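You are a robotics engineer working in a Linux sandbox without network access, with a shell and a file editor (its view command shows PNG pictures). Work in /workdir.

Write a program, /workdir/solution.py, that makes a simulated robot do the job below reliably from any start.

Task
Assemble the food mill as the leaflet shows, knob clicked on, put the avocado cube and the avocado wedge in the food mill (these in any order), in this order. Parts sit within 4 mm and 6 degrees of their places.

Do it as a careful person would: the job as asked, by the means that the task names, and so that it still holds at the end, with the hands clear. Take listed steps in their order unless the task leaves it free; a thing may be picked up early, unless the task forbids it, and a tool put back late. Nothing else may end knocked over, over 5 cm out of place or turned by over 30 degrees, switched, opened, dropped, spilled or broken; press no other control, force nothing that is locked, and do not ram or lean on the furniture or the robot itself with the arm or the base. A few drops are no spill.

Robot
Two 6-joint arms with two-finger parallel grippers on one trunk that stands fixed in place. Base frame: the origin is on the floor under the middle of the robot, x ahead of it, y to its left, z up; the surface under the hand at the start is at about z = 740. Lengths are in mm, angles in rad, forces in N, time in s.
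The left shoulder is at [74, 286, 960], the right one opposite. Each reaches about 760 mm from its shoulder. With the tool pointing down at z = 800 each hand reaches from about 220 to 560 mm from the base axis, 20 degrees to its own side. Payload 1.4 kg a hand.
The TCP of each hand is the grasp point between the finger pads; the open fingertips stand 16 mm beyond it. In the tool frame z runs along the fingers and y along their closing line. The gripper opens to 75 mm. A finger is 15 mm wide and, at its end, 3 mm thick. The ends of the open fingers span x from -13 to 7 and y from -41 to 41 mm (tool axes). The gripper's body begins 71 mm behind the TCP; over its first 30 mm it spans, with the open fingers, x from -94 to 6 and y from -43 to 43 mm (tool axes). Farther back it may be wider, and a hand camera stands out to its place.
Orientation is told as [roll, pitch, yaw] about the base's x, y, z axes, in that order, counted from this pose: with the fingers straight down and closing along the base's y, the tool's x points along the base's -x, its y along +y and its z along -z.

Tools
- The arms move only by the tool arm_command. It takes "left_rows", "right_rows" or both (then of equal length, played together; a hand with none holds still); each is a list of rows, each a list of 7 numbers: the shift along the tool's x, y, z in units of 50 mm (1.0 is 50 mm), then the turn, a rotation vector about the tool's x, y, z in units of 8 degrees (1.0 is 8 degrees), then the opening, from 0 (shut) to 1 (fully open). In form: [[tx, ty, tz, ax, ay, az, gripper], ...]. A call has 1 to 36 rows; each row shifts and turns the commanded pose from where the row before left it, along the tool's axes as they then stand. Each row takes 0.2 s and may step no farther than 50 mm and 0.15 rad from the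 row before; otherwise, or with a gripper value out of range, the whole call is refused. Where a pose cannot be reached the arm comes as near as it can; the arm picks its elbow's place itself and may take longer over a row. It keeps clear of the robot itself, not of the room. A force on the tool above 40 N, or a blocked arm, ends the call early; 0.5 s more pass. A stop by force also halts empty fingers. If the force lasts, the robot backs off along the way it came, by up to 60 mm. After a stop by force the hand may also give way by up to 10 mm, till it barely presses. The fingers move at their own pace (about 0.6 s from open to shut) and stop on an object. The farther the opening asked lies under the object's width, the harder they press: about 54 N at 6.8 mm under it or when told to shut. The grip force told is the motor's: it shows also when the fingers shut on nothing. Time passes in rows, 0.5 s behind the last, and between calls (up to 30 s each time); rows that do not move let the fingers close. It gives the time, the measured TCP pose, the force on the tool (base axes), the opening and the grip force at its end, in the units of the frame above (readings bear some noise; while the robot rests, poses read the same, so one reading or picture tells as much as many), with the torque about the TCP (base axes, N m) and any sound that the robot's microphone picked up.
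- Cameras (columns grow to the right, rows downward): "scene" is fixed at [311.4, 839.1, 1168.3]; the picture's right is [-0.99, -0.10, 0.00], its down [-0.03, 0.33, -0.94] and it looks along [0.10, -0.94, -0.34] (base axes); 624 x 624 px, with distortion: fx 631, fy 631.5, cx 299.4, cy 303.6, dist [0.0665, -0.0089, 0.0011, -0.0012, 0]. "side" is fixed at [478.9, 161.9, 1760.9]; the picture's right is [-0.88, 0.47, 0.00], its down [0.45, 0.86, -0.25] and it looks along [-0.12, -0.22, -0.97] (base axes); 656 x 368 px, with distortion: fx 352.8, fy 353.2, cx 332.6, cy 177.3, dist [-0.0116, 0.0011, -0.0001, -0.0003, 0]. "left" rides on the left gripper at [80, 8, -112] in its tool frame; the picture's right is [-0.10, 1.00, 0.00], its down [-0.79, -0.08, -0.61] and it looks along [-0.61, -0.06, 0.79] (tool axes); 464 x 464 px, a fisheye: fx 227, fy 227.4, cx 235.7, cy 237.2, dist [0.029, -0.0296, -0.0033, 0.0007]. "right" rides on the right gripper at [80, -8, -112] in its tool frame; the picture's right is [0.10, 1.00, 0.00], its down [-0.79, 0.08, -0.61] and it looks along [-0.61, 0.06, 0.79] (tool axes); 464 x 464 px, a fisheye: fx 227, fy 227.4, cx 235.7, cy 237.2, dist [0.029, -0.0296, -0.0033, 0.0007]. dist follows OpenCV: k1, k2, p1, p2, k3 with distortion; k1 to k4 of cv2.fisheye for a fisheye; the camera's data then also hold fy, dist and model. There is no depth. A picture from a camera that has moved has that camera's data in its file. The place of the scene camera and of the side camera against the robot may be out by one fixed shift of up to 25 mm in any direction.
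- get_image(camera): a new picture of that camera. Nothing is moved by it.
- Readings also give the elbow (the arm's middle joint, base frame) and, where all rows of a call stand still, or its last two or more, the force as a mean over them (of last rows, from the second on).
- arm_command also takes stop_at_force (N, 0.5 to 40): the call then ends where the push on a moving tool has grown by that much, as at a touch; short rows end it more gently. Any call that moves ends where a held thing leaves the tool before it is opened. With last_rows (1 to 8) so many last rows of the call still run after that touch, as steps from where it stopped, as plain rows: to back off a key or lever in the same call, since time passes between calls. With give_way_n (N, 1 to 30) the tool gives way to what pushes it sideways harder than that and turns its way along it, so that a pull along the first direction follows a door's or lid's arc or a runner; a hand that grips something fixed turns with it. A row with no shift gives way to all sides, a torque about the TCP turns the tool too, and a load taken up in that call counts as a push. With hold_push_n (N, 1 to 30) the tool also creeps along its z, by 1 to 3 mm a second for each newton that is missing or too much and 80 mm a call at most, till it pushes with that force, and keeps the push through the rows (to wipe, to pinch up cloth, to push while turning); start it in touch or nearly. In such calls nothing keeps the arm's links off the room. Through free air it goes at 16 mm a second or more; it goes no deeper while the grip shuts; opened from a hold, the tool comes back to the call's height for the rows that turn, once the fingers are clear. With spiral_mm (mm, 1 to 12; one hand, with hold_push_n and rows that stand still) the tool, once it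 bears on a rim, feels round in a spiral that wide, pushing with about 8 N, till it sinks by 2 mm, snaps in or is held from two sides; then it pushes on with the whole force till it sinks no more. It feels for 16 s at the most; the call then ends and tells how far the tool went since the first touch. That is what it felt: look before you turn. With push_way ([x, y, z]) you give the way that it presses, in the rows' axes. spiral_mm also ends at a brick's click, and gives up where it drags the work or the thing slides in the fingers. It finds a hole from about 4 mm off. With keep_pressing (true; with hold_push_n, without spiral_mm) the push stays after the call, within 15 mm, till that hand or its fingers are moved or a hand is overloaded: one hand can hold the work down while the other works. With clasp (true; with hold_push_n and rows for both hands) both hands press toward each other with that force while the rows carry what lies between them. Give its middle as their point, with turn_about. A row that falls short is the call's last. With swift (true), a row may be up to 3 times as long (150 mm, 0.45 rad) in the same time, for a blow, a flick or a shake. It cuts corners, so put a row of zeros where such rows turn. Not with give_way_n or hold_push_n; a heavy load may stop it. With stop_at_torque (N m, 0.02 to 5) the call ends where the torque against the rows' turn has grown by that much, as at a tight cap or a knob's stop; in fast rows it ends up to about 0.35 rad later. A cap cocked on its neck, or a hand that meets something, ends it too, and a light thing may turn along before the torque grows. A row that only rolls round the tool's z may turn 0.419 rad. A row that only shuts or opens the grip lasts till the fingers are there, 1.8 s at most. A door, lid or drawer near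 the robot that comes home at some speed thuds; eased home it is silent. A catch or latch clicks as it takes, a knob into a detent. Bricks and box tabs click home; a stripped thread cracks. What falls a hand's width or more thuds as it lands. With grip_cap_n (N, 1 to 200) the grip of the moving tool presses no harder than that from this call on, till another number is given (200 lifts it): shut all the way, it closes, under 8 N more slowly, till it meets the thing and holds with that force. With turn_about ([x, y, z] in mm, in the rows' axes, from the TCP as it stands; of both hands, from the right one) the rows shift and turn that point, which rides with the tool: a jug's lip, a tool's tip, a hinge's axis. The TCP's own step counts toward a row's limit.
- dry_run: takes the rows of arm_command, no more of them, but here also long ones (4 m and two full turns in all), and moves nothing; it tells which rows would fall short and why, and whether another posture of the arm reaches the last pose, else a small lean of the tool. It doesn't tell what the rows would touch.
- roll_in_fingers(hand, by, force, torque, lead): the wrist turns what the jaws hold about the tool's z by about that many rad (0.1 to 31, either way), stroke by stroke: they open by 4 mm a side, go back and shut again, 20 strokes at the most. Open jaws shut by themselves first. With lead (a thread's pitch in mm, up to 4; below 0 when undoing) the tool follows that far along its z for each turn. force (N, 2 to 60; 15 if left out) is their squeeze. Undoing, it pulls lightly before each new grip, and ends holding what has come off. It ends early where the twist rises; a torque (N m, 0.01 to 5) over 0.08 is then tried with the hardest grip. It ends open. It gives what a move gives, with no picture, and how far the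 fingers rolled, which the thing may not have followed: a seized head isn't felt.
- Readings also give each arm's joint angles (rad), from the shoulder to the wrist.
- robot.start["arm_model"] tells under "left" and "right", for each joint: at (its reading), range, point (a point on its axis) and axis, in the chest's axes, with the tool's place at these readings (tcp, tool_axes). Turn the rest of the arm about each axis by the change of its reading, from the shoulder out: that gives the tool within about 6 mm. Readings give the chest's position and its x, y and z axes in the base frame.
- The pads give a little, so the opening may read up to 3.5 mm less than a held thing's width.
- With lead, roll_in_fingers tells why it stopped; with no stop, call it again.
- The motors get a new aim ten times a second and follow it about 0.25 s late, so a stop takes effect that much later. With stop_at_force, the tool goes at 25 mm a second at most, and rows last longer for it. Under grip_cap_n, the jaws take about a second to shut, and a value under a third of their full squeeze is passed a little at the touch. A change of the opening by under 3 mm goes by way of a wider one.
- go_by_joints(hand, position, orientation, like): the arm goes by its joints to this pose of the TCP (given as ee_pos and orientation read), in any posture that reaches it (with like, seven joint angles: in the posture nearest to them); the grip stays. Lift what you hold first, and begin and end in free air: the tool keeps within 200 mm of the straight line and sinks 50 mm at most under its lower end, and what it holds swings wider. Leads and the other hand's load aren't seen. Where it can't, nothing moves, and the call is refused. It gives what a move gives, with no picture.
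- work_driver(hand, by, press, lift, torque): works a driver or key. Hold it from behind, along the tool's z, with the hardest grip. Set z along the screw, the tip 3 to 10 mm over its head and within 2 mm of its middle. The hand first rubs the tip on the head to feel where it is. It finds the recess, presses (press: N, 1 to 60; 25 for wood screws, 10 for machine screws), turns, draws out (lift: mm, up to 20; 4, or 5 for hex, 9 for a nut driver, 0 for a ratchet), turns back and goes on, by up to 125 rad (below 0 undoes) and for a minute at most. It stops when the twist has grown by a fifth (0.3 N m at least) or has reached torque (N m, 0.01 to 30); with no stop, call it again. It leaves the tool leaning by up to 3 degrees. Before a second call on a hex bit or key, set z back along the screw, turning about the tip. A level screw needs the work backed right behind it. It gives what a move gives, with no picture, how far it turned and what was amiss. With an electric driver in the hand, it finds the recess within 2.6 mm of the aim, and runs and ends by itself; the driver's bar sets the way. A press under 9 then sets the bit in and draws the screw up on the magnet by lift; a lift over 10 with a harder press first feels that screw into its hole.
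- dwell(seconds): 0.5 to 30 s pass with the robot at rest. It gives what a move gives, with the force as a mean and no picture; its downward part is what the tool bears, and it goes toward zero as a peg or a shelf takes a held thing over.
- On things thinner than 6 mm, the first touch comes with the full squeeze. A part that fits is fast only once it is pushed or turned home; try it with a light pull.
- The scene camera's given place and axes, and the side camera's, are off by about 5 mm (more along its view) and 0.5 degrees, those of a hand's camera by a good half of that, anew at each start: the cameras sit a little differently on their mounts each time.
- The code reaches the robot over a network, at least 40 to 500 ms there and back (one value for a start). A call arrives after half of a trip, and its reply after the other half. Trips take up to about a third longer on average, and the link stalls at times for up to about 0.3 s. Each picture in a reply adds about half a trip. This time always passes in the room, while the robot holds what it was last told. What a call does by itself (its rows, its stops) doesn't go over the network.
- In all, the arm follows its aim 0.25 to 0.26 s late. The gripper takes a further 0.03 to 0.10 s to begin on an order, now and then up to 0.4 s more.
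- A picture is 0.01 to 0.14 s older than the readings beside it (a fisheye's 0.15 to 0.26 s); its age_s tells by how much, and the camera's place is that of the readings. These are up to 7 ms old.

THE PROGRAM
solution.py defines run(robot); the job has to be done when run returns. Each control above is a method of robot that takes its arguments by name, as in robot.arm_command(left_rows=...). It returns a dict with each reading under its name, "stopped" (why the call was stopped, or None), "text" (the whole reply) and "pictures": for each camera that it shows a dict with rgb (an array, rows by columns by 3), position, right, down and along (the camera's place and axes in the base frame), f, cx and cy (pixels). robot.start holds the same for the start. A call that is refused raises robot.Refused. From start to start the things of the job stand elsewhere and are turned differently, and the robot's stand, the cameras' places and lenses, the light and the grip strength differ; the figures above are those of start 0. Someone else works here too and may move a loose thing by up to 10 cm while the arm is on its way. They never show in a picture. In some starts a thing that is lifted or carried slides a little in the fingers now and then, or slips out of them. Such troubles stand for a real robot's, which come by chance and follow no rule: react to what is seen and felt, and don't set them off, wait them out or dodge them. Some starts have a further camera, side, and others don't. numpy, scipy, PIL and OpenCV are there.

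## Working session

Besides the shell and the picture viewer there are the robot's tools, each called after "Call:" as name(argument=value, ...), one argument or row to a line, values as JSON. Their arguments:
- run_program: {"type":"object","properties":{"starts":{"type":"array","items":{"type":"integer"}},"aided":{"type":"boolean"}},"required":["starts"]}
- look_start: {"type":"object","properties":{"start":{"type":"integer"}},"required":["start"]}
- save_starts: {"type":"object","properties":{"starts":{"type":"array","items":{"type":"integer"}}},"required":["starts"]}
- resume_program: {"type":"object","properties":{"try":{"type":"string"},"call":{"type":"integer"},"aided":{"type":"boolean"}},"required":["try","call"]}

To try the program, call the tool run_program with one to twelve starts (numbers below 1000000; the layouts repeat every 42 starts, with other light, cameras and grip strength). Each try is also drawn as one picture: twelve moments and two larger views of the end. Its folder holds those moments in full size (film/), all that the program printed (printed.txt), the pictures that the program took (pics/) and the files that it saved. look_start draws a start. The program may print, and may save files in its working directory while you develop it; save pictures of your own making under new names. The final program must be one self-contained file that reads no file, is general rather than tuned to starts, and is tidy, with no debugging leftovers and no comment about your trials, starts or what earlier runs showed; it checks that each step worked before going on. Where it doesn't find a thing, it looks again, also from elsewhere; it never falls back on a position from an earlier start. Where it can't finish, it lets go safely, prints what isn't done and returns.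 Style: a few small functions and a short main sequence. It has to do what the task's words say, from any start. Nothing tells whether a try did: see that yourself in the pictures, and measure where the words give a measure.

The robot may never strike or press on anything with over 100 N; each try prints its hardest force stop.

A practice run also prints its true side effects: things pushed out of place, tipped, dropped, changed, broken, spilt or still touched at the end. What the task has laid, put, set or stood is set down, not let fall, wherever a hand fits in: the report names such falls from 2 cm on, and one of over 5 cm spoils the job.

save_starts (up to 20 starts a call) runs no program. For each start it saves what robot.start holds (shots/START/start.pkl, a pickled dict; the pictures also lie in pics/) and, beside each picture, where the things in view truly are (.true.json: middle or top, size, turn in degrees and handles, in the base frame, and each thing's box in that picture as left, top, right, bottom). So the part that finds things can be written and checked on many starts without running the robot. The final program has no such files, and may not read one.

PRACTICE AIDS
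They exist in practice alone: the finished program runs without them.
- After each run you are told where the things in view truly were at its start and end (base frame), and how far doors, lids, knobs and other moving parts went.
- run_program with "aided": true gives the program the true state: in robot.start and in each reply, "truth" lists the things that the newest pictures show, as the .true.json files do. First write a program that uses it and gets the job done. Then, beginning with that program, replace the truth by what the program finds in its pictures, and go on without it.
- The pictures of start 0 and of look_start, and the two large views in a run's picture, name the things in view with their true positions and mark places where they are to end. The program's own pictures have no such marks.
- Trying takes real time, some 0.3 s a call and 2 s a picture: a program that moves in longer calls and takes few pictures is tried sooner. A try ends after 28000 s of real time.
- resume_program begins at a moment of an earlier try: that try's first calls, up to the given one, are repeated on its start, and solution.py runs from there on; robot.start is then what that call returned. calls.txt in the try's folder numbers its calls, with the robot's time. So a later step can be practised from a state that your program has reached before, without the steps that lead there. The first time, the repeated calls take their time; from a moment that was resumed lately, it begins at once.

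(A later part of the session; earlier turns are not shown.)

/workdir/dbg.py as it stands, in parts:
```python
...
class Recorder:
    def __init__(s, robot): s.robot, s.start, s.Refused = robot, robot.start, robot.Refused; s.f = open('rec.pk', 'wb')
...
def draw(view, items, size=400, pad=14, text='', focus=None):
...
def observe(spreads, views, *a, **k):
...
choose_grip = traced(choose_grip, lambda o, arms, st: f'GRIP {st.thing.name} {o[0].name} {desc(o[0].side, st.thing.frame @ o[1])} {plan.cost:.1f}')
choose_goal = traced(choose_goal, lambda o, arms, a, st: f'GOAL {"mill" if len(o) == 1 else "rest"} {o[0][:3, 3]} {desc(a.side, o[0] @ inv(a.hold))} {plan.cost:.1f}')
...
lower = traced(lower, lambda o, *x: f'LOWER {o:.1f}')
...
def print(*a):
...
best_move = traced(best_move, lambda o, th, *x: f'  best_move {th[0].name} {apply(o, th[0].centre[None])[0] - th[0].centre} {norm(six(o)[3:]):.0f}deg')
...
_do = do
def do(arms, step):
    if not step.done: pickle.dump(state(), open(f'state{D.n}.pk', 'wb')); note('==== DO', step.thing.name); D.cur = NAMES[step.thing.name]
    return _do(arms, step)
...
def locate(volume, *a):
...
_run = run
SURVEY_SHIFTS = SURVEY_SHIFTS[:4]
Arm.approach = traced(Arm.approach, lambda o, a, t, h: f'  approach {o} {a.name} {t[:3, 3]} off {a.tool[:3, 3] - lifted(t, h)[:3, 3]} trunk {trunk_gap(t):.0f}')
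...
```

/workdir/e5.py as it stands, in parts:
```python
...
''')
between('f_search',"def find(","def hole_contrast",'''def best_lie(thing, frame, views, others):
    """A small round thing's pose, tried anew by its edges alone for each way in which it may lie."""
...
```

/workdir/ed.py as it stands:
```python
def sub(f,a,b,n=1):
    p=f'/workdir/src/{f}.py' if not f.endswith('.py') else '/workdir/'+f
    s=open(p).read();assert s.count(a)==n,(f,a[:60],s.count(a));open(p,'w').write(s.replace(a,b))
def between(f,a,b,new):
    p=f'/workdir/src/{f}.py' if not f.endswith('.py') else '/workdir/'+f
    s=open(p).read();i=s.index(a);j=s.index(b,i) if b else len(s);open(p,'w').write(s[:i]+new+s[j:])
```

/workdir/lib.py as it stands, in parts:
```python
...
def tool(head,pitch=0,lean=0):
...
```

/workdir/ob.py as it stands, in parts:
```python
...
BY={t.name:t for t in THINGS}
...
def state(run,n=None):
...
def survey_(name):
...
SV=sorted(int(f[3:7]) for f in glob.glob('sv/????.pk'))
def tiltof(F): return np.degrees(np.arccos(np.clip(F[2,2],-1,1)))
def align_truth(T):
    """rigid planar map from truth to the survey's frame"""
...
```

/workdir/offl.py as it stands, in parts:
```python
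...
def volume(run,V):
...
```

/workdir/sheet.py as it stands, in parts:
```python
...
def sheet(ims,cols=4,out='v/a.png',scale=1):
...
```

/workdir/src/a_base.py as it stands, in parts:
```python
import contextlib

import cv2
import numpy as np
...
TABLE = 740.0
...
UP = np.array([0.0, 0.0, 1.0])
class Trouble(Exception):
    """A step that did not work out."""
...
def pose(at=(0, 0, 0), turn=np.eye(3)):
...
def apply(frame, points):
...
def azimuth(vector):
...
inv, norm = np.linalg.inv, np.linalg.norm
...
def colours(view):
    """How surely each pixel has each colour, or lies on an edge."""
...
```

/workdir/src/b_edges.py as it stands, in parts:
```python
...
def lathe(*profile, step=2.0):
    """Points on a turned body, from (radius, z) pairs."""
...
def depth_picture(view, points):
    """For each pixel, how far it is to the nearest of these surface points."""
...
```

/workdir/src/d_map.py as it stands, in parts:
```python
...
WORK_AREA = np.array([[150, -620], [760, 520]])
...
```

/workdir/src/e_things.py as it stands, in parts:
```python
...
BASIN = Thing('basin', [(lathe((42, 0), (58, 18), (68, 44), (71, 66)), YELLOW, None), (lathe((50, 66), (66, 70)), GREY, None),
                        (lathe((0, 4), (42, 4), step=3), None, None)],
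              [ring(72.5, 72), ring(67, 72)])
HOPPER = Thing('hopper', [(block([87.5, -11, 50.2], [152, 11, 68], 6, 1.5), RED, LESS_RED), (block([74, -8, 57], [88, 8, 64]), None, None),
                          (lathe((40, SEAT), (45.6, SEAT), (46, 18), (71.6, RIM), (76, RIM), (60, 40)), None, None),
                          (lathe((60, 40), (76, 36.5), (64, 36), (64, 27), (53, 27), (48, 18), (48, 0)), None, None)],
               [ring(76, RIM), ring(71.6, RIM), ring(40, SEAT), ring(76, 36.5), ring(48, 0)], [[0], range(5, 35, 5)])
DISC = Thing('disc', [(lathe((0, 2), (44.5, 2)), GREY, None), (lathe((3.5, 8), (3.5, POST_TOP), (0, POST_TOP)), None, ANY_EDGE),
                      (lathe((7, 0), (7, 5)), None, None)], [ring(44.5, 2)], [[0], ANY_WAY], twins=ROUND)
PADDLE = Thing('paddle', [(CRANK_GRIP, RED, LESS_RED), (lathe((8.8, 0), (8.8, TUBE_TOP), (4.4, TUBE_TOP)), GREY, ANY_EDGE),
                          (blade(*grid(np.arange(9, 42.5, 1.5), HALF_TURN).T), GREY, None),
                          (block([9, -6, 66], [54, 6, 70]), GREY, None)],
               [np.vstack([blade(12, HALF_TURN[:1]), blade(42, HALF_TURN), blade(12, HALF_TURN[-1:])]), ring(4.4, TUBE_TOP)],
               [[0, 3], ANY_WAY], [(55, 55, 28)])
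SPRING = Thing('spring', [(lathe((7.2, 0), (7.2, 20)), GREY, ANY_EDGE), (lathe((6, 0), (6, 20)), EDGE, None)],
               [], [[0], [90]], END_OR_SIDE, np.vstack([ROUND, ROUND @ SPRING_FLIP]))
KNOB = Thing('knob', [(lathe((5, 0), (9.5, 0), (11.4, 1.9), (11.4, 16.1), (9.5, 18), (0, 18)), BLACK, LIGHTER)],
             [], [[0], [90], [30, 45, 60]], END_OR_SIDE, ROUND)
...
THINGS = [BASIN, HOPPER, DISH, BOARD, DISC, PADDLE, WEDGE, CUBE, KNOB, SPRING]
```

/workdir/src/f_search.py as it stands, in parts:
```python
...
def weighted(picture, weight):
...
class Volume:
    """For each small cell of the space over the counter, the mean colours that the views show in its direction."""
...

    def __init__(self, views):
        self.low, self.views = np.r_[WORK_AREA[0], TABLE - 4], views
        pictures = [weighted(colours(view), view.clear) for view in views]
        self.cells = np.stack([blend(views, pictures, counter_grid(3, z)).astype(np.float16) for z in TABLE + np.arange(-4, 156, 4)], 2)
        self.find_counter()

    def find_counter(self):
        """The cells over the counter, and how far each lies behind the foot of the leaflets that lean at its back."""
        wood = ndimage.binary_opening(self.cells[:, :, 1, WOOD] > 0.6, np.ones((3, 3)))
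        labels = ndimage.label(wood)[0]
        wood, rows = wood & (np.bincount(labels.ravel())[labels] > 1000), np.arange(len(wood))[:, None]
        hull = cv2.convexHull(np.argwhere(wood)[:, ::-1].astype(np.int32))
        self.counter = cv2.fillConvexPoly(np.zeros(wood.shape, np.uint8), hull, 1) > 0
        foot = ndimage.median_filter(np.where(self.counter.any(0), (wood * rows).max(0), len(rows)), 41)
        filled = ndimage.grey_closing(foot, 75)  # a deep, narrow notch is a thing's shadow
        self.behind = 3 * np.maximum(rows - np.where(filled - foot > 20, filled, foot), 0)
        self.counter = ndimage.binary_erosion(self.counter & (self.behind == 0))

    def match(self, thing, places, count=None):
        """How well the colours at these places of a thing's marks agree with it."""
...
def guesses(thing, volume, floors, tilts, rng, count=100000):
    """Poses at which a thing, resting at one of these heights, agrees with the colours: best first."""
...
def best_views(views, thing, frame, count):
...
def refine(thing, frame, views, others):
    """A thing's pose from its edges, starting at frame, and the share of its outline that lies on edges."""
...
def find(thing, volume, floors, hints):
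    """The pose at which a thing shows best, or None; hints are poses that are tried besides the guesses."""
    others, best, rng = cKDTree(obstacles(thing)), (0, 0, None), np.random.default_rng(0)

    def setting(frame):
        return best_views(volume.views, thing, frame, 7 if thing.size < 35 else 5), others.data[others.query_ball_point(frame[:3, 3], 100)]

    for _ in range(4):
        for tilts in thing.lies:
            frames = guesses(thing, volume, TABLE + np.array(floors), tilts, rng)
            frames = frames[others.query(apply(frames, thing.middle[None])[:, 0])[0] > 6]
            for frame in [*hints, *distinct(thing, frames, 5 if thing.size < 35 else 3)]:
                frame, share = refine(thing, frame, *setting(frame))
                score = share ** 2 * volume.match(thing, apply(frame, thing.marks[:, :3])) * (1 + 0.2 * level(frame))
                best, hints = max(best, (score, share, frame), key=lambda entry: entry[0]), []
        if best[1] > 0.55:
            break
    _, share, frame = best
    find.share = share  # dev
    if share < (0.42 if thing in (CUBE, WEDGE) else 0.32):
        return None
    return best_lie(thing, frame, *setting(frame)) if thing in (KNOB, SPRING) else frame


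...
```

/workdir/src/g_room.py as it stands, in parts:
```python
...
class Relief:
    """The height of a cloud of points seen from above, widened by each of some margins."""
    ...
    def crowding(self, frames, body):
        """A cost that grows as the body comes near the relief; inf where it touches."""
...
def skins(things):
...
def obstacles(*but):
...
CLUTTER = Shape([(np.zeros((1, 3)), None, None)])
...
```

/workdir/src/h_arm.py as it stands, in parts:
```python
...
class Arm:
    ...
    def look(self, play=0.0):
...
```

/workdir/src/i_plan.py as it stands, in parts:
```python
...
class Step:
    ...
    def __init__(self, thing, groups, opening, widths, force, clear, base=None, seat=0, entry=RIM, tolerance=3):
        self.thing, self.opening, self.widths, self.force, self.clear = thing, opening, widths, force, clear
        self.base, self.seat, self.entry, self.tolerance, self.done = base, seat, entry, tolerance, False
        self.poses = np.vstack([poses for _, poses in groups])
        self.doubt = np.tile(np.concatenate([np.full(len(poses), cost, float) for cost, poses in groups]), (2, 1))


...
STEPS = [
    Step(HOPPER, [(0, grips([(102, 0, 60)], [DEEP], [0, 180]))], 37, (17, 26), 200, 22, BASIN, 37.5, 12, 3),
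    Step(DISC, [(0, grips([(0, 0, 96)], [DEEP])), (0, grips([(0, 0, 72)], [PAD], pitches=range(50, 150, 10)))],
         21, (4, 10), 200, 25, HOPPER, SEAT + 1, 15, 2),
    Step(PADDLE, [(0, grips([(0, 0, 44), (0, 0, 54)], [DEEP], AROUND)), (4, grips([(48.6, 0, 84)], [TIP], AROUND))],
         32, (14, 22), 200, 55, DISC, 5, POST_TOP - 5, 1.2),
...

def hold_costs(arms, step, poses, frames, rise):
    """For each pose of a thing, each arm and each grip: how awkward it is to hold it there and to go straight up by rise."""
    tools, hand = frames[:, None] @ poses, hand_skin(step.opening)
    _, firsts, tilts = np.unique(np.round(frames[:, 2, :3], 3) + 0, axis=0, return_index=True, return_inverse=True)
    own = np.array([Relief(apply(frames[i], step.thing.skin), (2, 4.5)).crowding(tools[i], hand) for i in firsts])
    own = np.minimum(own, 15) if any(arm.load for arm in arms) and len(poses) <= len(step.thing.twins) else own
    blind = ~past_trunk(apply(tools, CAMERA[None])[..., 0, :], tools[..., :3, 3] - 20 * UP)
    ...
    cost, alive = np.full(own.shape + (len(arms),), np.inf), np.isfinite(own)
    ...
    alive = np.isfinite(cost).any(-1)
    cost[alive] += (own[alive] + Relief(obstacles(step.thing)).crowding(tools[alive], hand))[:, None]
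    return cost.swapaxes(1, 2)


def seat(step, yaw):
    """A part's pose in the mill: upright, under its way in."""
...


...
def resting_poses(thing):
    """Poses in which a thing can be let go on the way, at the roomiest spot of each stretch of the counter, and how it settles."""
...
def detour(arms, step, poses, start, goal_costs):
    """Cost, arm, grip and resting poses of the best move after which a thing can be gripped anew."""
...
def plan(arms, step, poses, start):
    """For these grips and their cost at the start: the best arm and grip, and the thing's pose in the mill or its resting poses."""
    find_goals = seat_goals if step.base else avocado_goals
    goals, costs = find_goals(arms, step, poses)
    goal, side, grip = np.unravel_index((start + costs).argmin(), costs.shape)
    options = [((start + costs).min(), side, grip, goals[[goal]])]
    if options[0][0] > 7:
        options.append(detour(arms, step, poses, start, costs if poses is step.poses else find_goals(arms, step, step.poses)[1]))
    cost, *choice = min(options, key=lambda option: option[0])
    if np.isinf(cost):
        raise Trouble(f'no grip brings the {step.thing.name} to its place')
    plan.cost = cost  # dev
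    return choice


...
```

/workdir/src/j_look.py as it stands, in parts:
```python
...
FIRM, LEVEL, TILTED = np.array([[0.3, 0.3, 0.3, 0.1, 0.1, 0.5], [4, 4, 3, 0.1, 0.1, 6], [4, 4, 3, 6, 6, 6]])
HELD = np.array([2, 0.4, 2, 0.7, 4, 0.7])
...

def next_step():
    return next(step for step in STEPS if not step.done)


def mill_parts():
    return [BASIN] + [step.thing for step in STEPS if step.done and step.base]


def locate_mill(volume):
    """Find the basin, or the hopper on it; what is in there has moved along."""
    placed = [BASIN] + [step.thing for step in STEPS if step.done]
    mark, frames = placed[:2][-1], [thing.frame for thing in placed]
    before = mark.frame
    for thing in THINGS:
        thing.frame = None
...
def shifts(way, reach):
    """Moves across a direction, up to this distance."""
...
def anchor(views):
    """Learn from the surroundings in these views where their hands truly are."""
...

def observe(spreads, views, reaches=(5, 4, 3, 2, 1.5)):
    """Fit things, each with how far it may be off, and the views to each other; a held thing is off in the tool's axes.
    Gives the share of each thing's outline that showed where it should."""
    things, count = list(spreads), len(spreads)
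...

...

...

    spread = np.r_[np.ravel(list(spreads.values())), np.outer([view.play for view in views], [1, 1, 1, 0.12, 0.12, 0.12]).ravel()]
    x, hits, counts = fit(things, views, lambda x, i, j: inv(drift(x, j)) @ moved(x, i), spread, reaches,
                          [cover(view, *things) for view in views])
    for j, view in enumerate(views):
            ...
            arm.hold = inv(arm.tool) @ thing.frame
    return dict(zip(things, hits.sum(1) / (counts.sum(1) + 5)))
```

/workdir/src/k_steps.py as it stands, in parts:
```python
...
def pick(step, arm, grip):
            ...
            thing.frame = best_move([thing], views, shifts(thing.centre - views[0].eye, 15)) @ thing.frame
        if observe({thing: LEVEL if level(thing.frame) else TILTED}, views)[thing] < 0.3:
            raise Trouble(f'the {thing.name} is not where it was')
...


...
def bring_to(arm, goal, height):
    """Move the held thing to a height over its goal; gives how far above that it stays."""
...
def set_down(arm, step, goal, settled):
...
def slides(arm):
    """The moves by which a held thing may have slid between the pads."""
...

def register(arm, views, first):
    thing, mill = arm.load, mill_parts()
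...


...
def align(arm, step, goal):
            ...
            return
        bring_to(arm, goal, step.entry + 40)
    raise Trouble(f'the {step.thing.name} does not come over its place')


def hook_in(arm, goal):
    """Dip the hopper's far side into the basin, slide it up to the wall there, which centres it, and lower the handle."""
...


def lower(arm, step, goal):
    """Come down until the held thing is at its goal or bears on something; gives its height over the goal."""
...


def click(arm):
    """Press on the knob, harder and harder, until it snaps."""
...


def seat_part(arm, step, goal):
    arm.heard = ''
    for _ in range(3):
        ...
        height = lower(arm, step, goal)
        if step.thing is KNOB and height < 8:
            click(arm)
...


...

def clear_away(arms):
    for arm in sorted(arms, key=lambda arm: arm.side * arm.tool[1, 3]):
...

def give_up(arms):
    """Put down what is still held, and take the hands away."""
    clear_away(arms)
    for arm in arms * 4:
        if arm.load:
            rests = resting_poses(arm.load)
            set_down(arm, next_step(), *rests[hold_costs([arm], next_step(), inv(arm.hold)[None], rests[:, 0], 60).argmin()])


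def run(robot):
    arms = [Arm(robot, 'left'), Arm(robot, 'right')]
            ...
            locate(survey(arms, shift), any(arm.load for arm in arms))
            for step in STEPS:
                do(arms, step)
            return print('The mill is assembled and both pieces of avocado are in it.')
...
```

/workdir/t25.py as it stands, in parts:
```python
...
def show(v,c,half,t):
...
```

View /workdir/v/a.png

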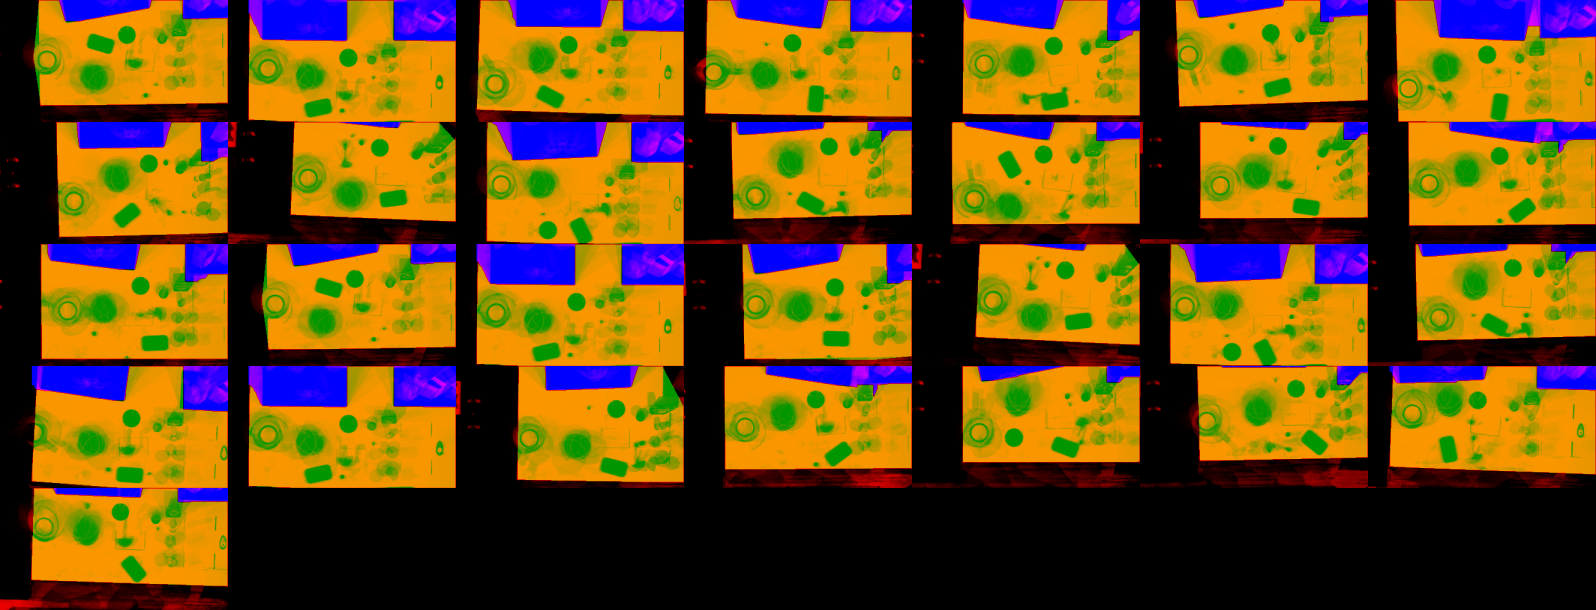

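```bash
cd /workdir && cat > x5.py <<'E'
from ed import *
# observe
sub('j_look','def observe(spreads, views, reaches=(5, 4, 3, 2, 1.5)):','def observe(spreads, views, first=0):')
sub('j_look',"Gives the share of each thing's outline that showed where it should.","Gives the share of each thing's outline that showed where it should, in the views from first on.")
sub('j_look','spread, reaches,\n','spread, (5, 4, 3, 2, 1.5),\n')
sub('j_look','hits.sum(1) / (counts.sum(1) + 5)','(hits[:, first:].sum(1) + 1.5) / (counts[:, first:].sum(1) + 5)')
sub('k_steps','else TILTED}, views)[thing] < 0.3:','else TILTED}, views, -1)[thing] < 0.22:')
# find: go down the list
sub('f_search','''    for _ in range(4):
        for tilts in thing.lies:
            frames = guesses(thing, volume, TABLE + np.array(floors), tilts, rng)
''','''    for turn in range(5):
        for tilts in thing.lies:
            frames = guesses(thing, volume, TABLE + np.array(floors), tilts, rng, tried if turn % 2 or turn == 4 else tried[:1])
''')
E
sed -n '/^def guesses/,/^def distinct/p' src/f_search.py | head -5; cat > t45.py <<'E'
from ob import *
arms,V,T=survey_('runs/030_start7/survey44.pk');vol=Volume(V)
fr=[t.frame for t in state('030_start7',176) and THINGS];K=KNOB.frame
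print(vol.match(KNOB,apply(K,KNOB.marks[:,:3])), refine(KNOB,K,best_views(V,KNOB,K,7),obstacles(KNOB,CLUTTER))[1])
rng=np.random.default_rng(0);KNOB.frame=SPRING.frame=None;CLUTTER.skin=np.zeros((1,3));others=cKDTree(obstacles(KNOB))
for tilts in KNOB.lies:
    F=guesses(KNOB,vol,TABLE+np.array([0,4,12]*2),tilts,rng)
    print(tilts,[(apply(f,KNOB.middle[None])[0].round().tolist(),round(float(vol.match(KNOB,apply(f,KNOB.marks[:,:3]))),2),round(others.query(apply(f,KNOB.middle[None])[0])[0])) for f in F[:30:2]])
E
export OMP_NUM_THREADS=1 OPENBLAS_NUM_THREADS=1; python3 t45.py
```

```text
def guesses(thing, volume, floors, tilts, rng, count=100000):
    """Poses at which a thing, resting at one of these heights, agrees with the colours: best first."""
    yaw, roll = rng.uniform(-np.pi, np.pi, (2, 3000))
    turns = (spin('z', yaw) @ spin('y', np.radians(rng.choice(tilts, 3000))) @ spin('z', roll)).astype(np.float32)
    marks, lowest = apply(turns, thing.marks[:, :3]), (turns[:, 2, :3] @ thing.skin[::len(thing.skin) // 400 + 1].T).min(1)
0.34537750879923507 0.7568237924966459
[0] [([490.0, -132.0, 760.0], 0.64, 7), ([482.0, -83.0, 757.0], 0.6, 0), ([472.0, -99.0, 761.0], 0.55, 1), ([492.0, -133.0, 749.0], 0.53, 4), ([494.0, -133.0, 749.0], 0.51, 4), ([602.0, -84.0, 756.0], 0.5, 14), ([662.0, -78.0, 748.0], 0.48, 6), ([472.0, -110.0, 758.0], 0.48, 4), ([644.0, -69.0, 760.0], 0.47, 12), ([512.0, 328.0, 751.0], 0.46, 11), ([639.0, -88.0, 760.0], 0.44, 1), ([622.0, -318.0, 750.0], 0.44, 135), ([506.0, 323.0, 761.0], 0.42, 6), ([615.0, -60.0, 750.0], 0.42, 8), ([498.0, -106.0, 751.0], 0.41, 1)]
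[90] [([492.0, -130.0, 764.0], 0.73, 4), ([489.0, -131.0, 766.0], 0.72, 1), ([488.0, -132.0, 763.0], 0.71, 4), ([493.0, -131.0, 759.0], 0.7, 5), ([493.0, -132.0, 759.0], 0.67, 5), ([483.0, -84.0, 756.0], 0.67, 1), ([487.0, -78.0, 755.0], 0.66, 1), ([480.0, -85.0, 763.0], 0.63, 5), ([480.0, -82.0, 763.0], 0.63, 6), ([487.0, -77.0, 754.0], 0.62, 1), ([490.0, -131.0, 763.0], 0.58, 5), ([602.0, -81.0, 755.0], 0.57, 12), ([486.0, -129.0, 763.0], 0.57, 4), ([473.0, -101.0, 759.0], 0.56, 2), ([471.0, -117.0, 763.0], 0.55, 1)]
[30, 45, 60] [([488.0, -132.0, 766.0], 0.73, 2), ([490.0, -130.0, 764.0], 0.71, 3), ([491.0, -132.0, 762.0], 0.71, 6), ([489.0, -131.0, 765.0], 0.7, 2), ([491.0, -132.0, 761.0], 0.69, 6), ([485.0, -83.0, 754.0], 0.67, 1), ([486.0, -80.0, 757.0], 0.67, 1), ([487.0, -78.0, 757.0], 0.66, 2), ([486.0, -79.0, 755.0], 0.65, 1), ([491.0, -130.0, 764.0], 0.65, 4), ([485.0, -82.0, 756.0], 0.62, 1), ([490.0, -130.0, 767.0], 0.62, 1), ([487.0, -80.0, 751.0], 0.61, 1), ([490.0, -130.0, 765.0], 0.59, 3), ([474.0, -116.0, 765.0], 0.57, 2)]
```

```bash
cd /workdir && cat > x5.py <<'E'
from ed import *
# observe
sub('j_look','def observe(spreads, views, reaches=(5, 4, 3, 2, 1.5)):','def observe(spreads, views, first=0):')
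sub('j_look',"Gives the share of each thing's outline that showed where it should.","Gives the share of each thing's outline that showed where it should, in the views from first on.")
sub('j_look','spread, reaches,\n','spread, (5, 4, 3, 2, 1.5),\n')
sub('j_look','hits.sum(1) / (counts.sum(1) + 5)','(hits[:, first:].sum(1) + 1.5) / (counts[:, first:].sum(1) + 5)')
sub('k_steps','else TILTED}, views)[thing] < 0.3:','else TILTED}, views, -1)[thing] < 0.22:')
# bare volume
sub('a_base','import contextlib\n','import contextlib\nimport functools\n')
sub('f_search','''    def __init__(self, views):
        self.low, self.views = np.r_[WORK_AREA[0], TABLE - 4], views
        pictures = [weighted(colours(view), view.clear) for view in views]
''','''    def __init__(self, views, without=()):
        self.low, self.views = np.r_[WORK_AREA[0], TABLE - 4], views
        pictures = [weighted(colours(view), view.clear * (depth_picture(view, skins(without)) == 1e4)) for view in views]
''')
sub('f_search','''    def find_counter(self):''','''    @functools.cached_property
    def bare(self):
        """The same without the big parts, next to which a small one hardly stands out."""
        return Volume(self.views, [BASIN, HOPPER, DISC, PADDLE])

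    def find_counter(self):''')
sub('f_search','''    for _ in range(4):
        for tilts in thing.lies:
            frames = guesses(thing, volume, TABLE''','''    for turn in range(4):
        space = volume.bare if turn % 2 and thing.size < 35 else volume
        for tilts in thing.lies:
            frames = guesses(thing, space, TABLE''')
sub('f_search','score = share ** 2 * volume.match(','score = share ** 2 * space.match(')
# early fetch
sub('i_plan','''def hold_costs(arms, step, poses, frames, rise):''','''def hold_costs(arms, step, poses, frames, rise, more=np.zeros((0, 3))):''')
sub('i_plan','''and to go straight up by rise."""''','''and to go straight up by rise.
    more are points that will be in the way besides what is there now."""''')
sub('i_plan','Relief(obstacles(step.thing)).crowding(tools[alive], hand)','Relief(np.vstack([obstacles(step.thing), more])).crowding(tools[alive], hand)')
sub('i_plan','''def seat(step, yaw):''','''def next_step():
    return next(step for step in STEPS if not step.done)


def shut_in(arms, step):
    """Whether the finished mill will be in the way of the good grips on a thing."""
    frames, mill = step.thing.frame @ step.thing.twins, apply(BASIN.frame, lathe((76, 106), (58, 106), (58, 145), (0, 155)))
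    if norm(step.thing.centre - BASIN.centre) > 220:
        return False
    now, later = (hold_costs(arms, step, step.poses, frames, 60, more).min() for more in (mill[:0], mill))
    return later > max(now + 3, 9)


def seat(step, yaw):''')
sub('j_look','''def next_step():
    return next(step for step in STEPS if not step.done)


''','')
between('i_plan','''    find_goals = seat_goals''','    cost, *choice = min(','''    find_goals = seat_goals if step.base else avocado_goals
    if step is next_step():
        goals, costs = find_goals(arms, step, poses)
        goal, side, grip = np.unravel_index((start + costs).argmin(), costs.shape)
        options = [((start + costs).min(), side, grip, goals[[goal]])]
        if options[0][0] > 7:
            options.append(detour(arms, step, poses, start, costs if poses is step.poses else find_goals(arms, step, step.poses)[1]))
    else:
        options = [detour(arms, step, poses, start, 0 * step.doubt[None])]
''')
between('k_steps','def do(arms','def clear_away','''def advance(arms, step):
    """Pick a thing up, or bring it as far as it can go in its present grip."""
    holder = next((arm for arm in arms if arm.load), None)
    if holder:
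        goals = choose_goal(arms, holder, step)
        (insert if len(goals) == 1 else set_down)(holder, step, *goals)
    else:
        pick(step, *choose_grip(arms, step))


def make_room(arms):
    """Before the mill grows, move the things that it would shut in."""
    for step in [step for step in STEPS[1:] if not STEPS[0].done for _ in range(6)]:
        loads = [arm.load for arm in arms if arm.load]
        if step.thing in loads or not loads and shut_in(arms, step):
            advance(arms, step)


def do(arms, step):
    """Bring a thing to its place, putting it down and gripping it anew on the way if need be."""
    for _ in range(12):
        if step.done:
            return
        advance(arms, step)
    raise Trouble(f'the {step.thing.name} does not come into a good grip')


''')
sub('k_steps','''            for step in STEPS:
                do(arms''','''            make_room(arms)
            for step in STEPS:
                do(arms''')
# watching
between('k_steps','def register(','def hook_in','''def register(step, arm, views, wide):
    thing, mill = step.thing, mill_parts()
    before = mill[-1].centre
    if wide:
        anchor(views)
        move = best_move(mill, views, shifts(UP, 9))
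        for part in mill:
            part.frame = move @ part.frame
        thing.frame = best_move([thing], views, slides(arm), 0.01) @ thing.frame
    spread = HELD * (1 if wide else 0.4) * [1, 1, 1, 1, min(1, (thing.size / 60) ** 1.5), 1]
    shares = observe({thing: spread, **{part: FIRM * wide for part in mill}}, views)
    if wide and shares[mill[:2][-1]] < 0.22:
        raise Trouble('the mill is not where it was')
    step.goal = seat(step, azimuth(step.goal[:3, 0])) if step.base else pose(mill[-1].centre - before) @ step.goal
    return np.array([shares[thing], shares[mill[:2][-1]]])


def watch(step, arm, wide=False):
    """Bring what is known of the held thing, the mill and both hands' places up to date, searching widely or not.
    Gives how well the thing and the mill show."""
    return register(step, arm, [arm.look(2 if wide else 1), arm.other.look(1.5 if wide else 0.3)], wide)


def align(arm, step):
    """Come down until the held thing is just over its way in."""
    shown, posed = watch(step, arm, True), hooked if step.thing is HOPPER else np.asarray
    for attempt in range(4):
        for heights in ([25, 14], [8, 4]):
            for height in heights:
                bring_to(arm, posed(step.goal), step.entry + height)
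            if (watch(step, arm) < shown - 0.15).any():  # something has slid
                shown = watch(step, arm, True)
        if norm((step.thing.frame - posed(step.goal))[:2, 3]) < step.tolerance * (1 + attempt / 3):
            return
        bring_to(arm, posed(step.goal), step.entry + 40)
    raise Trouble(f'the {step.thing.name} does not come over its place')


''')
between('k_steps','def lower(','def click','''def lower(arm, step):
    """Come down until the held thing is at its goal or bears on something; gives its height over the goal."""
    if step.thing is HOPPER:
        hook_in(arm, step.goal)
    else:
        for height in np.linspace(step.entry + 4, -2, int(step.entry / 12) + 4)[1:]:
            if bring_to(arm, step.goal, height) > 5:
                break
    watch(step, arm)
    return (step.thing.frame - step.goal)[2, 3]


''')
between('k_steps','def seat_part(','        if step.thing is KNOB and height','''def seat_part(arm, step):
    arm.heard = ''
    for _ in range(3):
        align(arm, step)
        height = lower(arm, step)
''')
sub('k_steps','''        bring_to(arm, goal, step.entry + 40)
    if step.thing is KNOB:''','''        bring_to(arm, step.goal, step.entry + 40)
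    if step.thing is KNOB:''')
sub('k_steps','    seat_part(arm, step, goal)\n','    step.goal = goal\n    seat_part(arm, step)\n')
sub('i_plan','self.base, self.seat, self.entry, self.tolerance, self.done = base, seat, entry, tolerance, False','self.base, self.seat, self.entry, self.tolerance, self.goal, self.done = base, seat, entry, tolerance, None, False')
between('k_steps','def give_up','def run','''def give_up(arms):
    """Put down what is still held, and take the hands away."""
    clear_away(arms)
    for arm in arms * 4:
        for step in [step for step in STEPS if step.thing is arm.load]:
            rests = resting_poses(step.thing)
            set_down(arm, step, *rests[hold_costs([arm], step, inv(arm.hold)[None], rests[:, 0], 60).argmin()])


''')
sub('dbg.py','SURVEY_SHIFTS[:4]','SURVEY_SHIFTS[:6]')
E
python3 x5.py; cat > t46.py <<'E'
from ob import *
from multiprocessing import Pool
def desc(tool): return f"h{np.degrees(azimuth(-tool[:3, 0])):.0f}p{np.degrees(np.arctan2(-tool[2, 0], -tool[2, 2])):.0f}"
def job(n):
    cv2.setNumThreads(1);arms,V,T=survey_(n);t0=time.time()
    for a in arms: a.refused=[]
    for t in THINGS: t.frame=None
    for s in STEPS: s.done=False
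    CLUTTER.skin=np.zeros((1,3));vol=Volume(V)
    try: locate(vol,False)
    except Trouble as e: return f'{n} {e}'
    M=align_truth(T);out=f'{n} {time.time()-t0:.0f}s bare={"bare" in vol.__dict__} '+' '.join(f"{t.name.split()[-1][:3]}{norm(t.centre-apply(M,np.array([T[t]['centre']],float))[0]):.0f}" for t in THINGS)
    for s in STEPS[1:]:
        if shut_in(arms,s):
            arm,g=choose_grip(arms,s);out+=f' SHUT {s.thing.name} {arm.name} {desc(s.thing.frame@g)} {plan.cost:.1f}'
    return out+f' {time.time()-t0:.0f}s'
if __name__=='__main__':
    with Pool(2) as p:
        for l in p.imap(job,[int(a) if a.isdigit() else a for a in sys.argv[1:]] or SV): print(l,flush=True)
E
export OMP_NUM_THREADS=1 OPENBLAS_NUM_THREADS=1; timeout 570 python3 t46.py runs/030_start7/survey{44,88,132,176}.pk runs/030_start{4,28,38,2}/survey44.pk
```

```text
runs/030_start7/survey44.pk 85s bare=True bas2 hop1 dis3 boa4 dis1 pad1 wed3 cub1 kno2 spr3 SHUT knob left h-11p40 10.9 93s
runs/030_start7/survey88.pk 87s bare=True bas2 hop1 dis2 boa3 dis1 pad1 wed3 cub2 kno2 spr3 SHUT knob left h-9p40 10.9 94s
runs/030_start7/survey132.pk 77s bare=True bas2 hop1 dis3 boa2 dis1 pad1 wed3 cub2 kno2 spr3 SHUT knob left h-2p40 11.3 85s
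runs/030_start7/survey176.pk 74s bare=True bas2 hop1 dis2 boa3 dis1 pad1 wed3 cub2 kno2 spr2 SHUT knob left h-10p40 10.9 83s
runs/030_start4/survey44.pk 78s bare=True bas2 hop2 dis1 boa5 dis2 pad1 wed2 cub2 kno1 spr3 80s
runs/030_start28/survey44.pk 44s bare=False bas2 hop1 dis1 boa4 dis2 pad1 wed2 cub1 kno1 spr1 44s
runs/030_start38/survey44.pk 50s bare=False bas2 hop1 dis1 boa4 dis1 pad1 wed2 cub1 kno1 spr0 53s
runs/030_start2/survey44.pk 68s bare=True bas2 hop2 dis1 boa1 dis1 pad1 wed2 cub2 kno1 spr45 70s
```

```bash
cd /workdir && grep 'find spring' runs/030_start2/log.txt; cat > t47.py <<'E'
from ob import *
n=sys.argv[1];th=BY[sys.argv[2]]
arms,V,T=survey_(n);vol=Volume(V);state(n.split('/')[1],44);true=th.frame;CLUTTER.skin=np.zeros((1,3))
for t in THINGS[THINGS.index(th):]: t.frame=None
_r=refine;C=[]
def refine(thing,frame,views,others):
    f,s=_r(thing,frame,views,others);C.append((s,f));return f,s
import builtins
find.__globals__['refine']=refine
f=find(th,vol,[0,4,12]*2,[]);print(f[:3,3],true[:3,3])
ims=[]
for s,f in sorted(C[:-11],key=lambda c:-c[0])[:6]+[_r(th,true,best_views(V,th,true,7),obstacles(th))[::-1]]:
    print(f'{s:.2f}',apply(f,th.middle[None])[0],f'{tiltof(f):.0f}',[round(float(v.match(th,apply(f,th.marks[:,:3]))),2) for v in (vol,vol.bare)])
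    ims+=[draw(v,[(th,f)],size=200,r=30,text=f'{s:.2f}') for v in best_views(V,th,f,3)]
sheet(ims,6)
E
export OMP_NUM_THREADS=1 OPENBLAS_NUM_THREADS=1; python3 t47.py runs/030_start2/survey44.pk spring
```

```text
[44 96s]   find spring 0.48 [ 278.3 -222.3  754.4] t0 T[ 267. -219.  754.] y11 t0
[ 278.33 -222.3   744.34] [ 278.35 -222.33  744.38]
0.56 [ 318.34 -203.04  745.75] 90 [0.35, 0.35]
0.52 [ 318.06 -202.81  745.73] 90 [0.4, 0.4]
0.51 [ 322.84 -208.74  745.92] 90 [0.39, 0.39]
0.50 [ 278.4  -222.39  754.24] 0 [0.47, 0.47]
0.49 [ 278.41 -222.42  754.23] 0 [0.49, 0.49]
0.47 [ 278.41 -222.38  754.25] 0 [0.46, 0.46]
0.49 [ 278.33 -222.3   754.41] 0 [0.42, 0.42]
```

View /workdir/v/a.png

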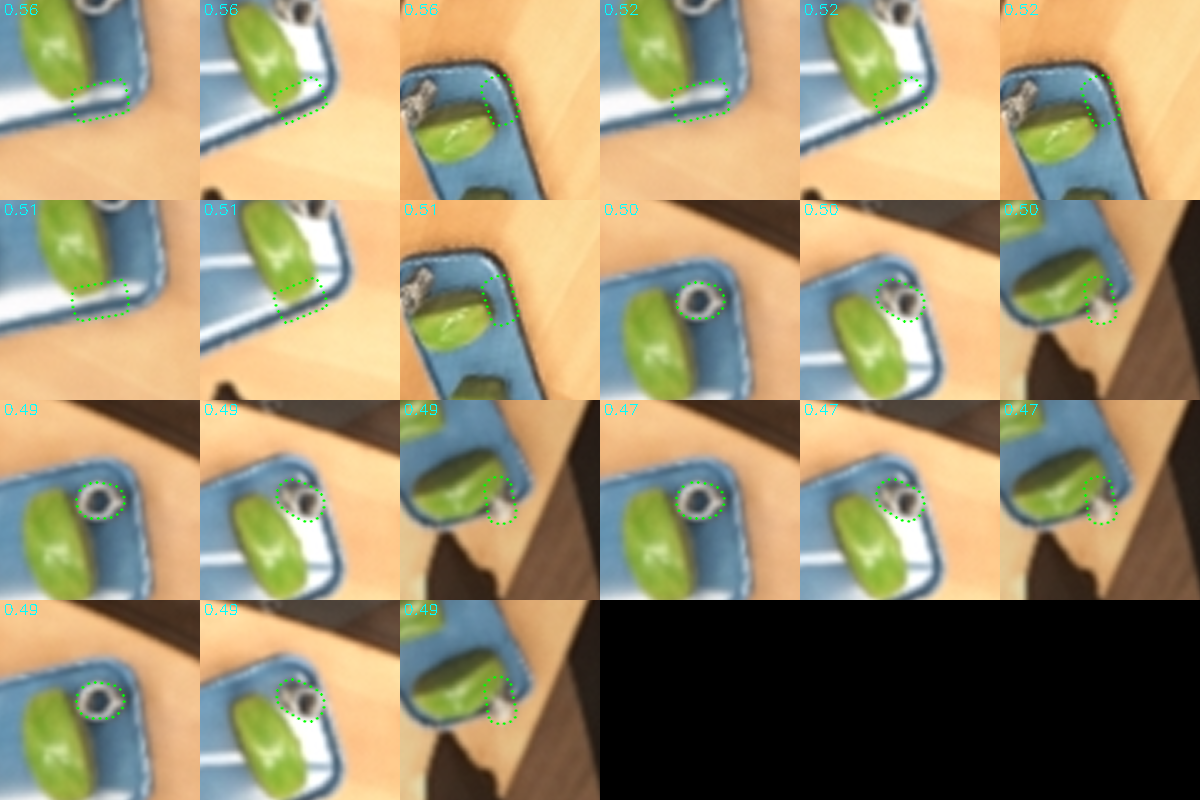

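```bash
cd /workdir; ls; wc -l src/*.py; cat build.py; cat t46.py t47.py
```

```text
G.pkl
__pycache__
a.out
b.out
ba.py
build.py
cam.py
conv.py
dbg.py
dev.py
e1.py
e2.py
e3.py
e4.py
e5.py
ed.py
geo.py
lg.sh
lib.py
log.txt
ob.py
offl.py
p1.py
p2.py
p3.py
p4.py
p5.py
p6.py
p7.py
pics
q1.py
q10.py
q11.py
q12.py
q13.py
q14.py
q15.py
q16.py
q17.py
q2.py
q3.py
q4.py
q5.py
q6.py
q7.py
q8.py
q9.py
q9b.py
r1.py
rec.py
res.sh
rr.py
runs
sh.py
sheet.py
shots
sm.sh
solution.py
src
src_old1
src_old2
src_old3
src_old4
src_old5
src_old6
start0
sv
t1.py
t10.py
t11.py
t12.py
t2.py
t20.out
t20.py
t20b.out
t21.py
t22.py
t23.py
t24.py
t25.py
t26.py
t27.py
t28.py
t28a.out
t28b.out
t29.py
t3.py
t30.py
t31.py
t32.py
t33.py
t34.py
t35.py
t36.py
t37.py
t38.py
t39.py
t4.py
t40.py
t41.out
t41.py
t42.py
t43.py
t44.py
t45.py
t46.py
t47.py
t5.py
t6.py
t7.py
t8.py
t9.py
tab.py
u1.py
u10.py
u2.py
u3.py
u4.pk
u4.py
u5.py
u6.pk
u6.py
u7.py
u8.py
u9.py
v
x1.py
x2.py
x3.py
x4.py
x5.py
  211 src/a_base.py
  148 src/b_edges.py
   54 src/c_hand.py
  147 src/d_map.py
   68 src/e_things.py
  163 src/f_search.py
   54 src/g_room.py
  178 src/h_arm.py
  208 src/i_plan.py
  163 src/j_look.py
  246 src/k_steps.py
 1640 total
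import glob,sys
s='\n\n'.join(open(f).read().rstrip()+'\n' for f in sorted(glob.glob('/workdir/src/*.py')))
if len(sys.argv)==1: s=''.join(l for l in s.splitlines(True) if not l.rstrip().endswith('# dev'))
for f in sys.argv[1:]: s+='\n\n'+open(f).read()
open('/workdir/solution.py','w').write(s);print(len(s.splitlines()),'lines')
from ob import *
from multiprocessing import Pool
def desc(tool): return f"h{np.degrees(azimuth(-tool[:3, 0])):.0f}p{np.degrees(np.arctan2(-tool[2, 0], -tool[2, 2])):.0f}"
def job(n):
    cv2.setNumThreads(1);arms,V,T=survey_(n);t0=time.time()
    for a in arms: a.refused=[]
    for t in THINGS: t.frame=None
    for s in STEPS: s.done=False
    CLUTTER.skin=np.zeros((1,3));vol=Volume(V)
    try: locate(vol,False)
    except Trouble as e: return f'{n} {e}'
    M=align_truth(T);out=f'{n} {time.time()-t0:.0f}s bare={"bare" in vol.__dict__} '+' '.join(f"{t.name.split()[-1][:3]}{norm(t.centre-apply(M,np.array([T[t]['centre']],float))[0]):.0f}" for t in THINGS)
    for s in STEPS[1:]:
        if shut_in(arms,s):
            arm,g=choose_grip(arms,s);out+=f' SHUT {s.thing.name} {arm.name} {desc(s.thing.frame@g)} {plan.cost:.1f}'
    return out+f' {time.time()-t0:.0f}s'
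if __name__=='__main__':
    with Pool(2) as p:
        for l in p.imap(job,[int(a) if a.isdigit() else a for a in sys.argv[1:]] or SV): print(l,flush=True)
from ob import *
n=sys.argv[1];th=BY[sys.argv[2]]
arms,V,T=survey_(n);vol=Volume(V);state(n.split('/')[1],44);true=th.frame;CLUTTER.skin=np.zeros((1,3))
for t in THINGS[THINGS.index(th):]: t.frame=None
_r=refine;C=[]
def refine(thing,frame,views,others):
    f,s=_r(thing,frame,views,others);C.append((s,f));return f,s
import builtins
find.__globals__['refine']=refine
f=find(th,vol,[0,4,12]*2,[]);print(f[:3,3],true[:3,3])
ims=[]
for s,f in sorted(C[:-11],key=lambda c:-c[0])[:6]+[_r(th,true,best_views(V,th,true,7),obstacles(th))[::-1]]:
    print(f'{s:.2f}',apply(f,th.middle[None])[0],f'{tiltof(f):.0f}',[round(float(v.match(th,apply(f,th.marks[:,:3]))),2) for v in (vol,vol.bare)])
    ims+=[draw(v,[(th,f)],size=200,r=30,text=f'{s:.2f}') for v in best_views(V,th,f,3)]
sheet(ims,6)
```

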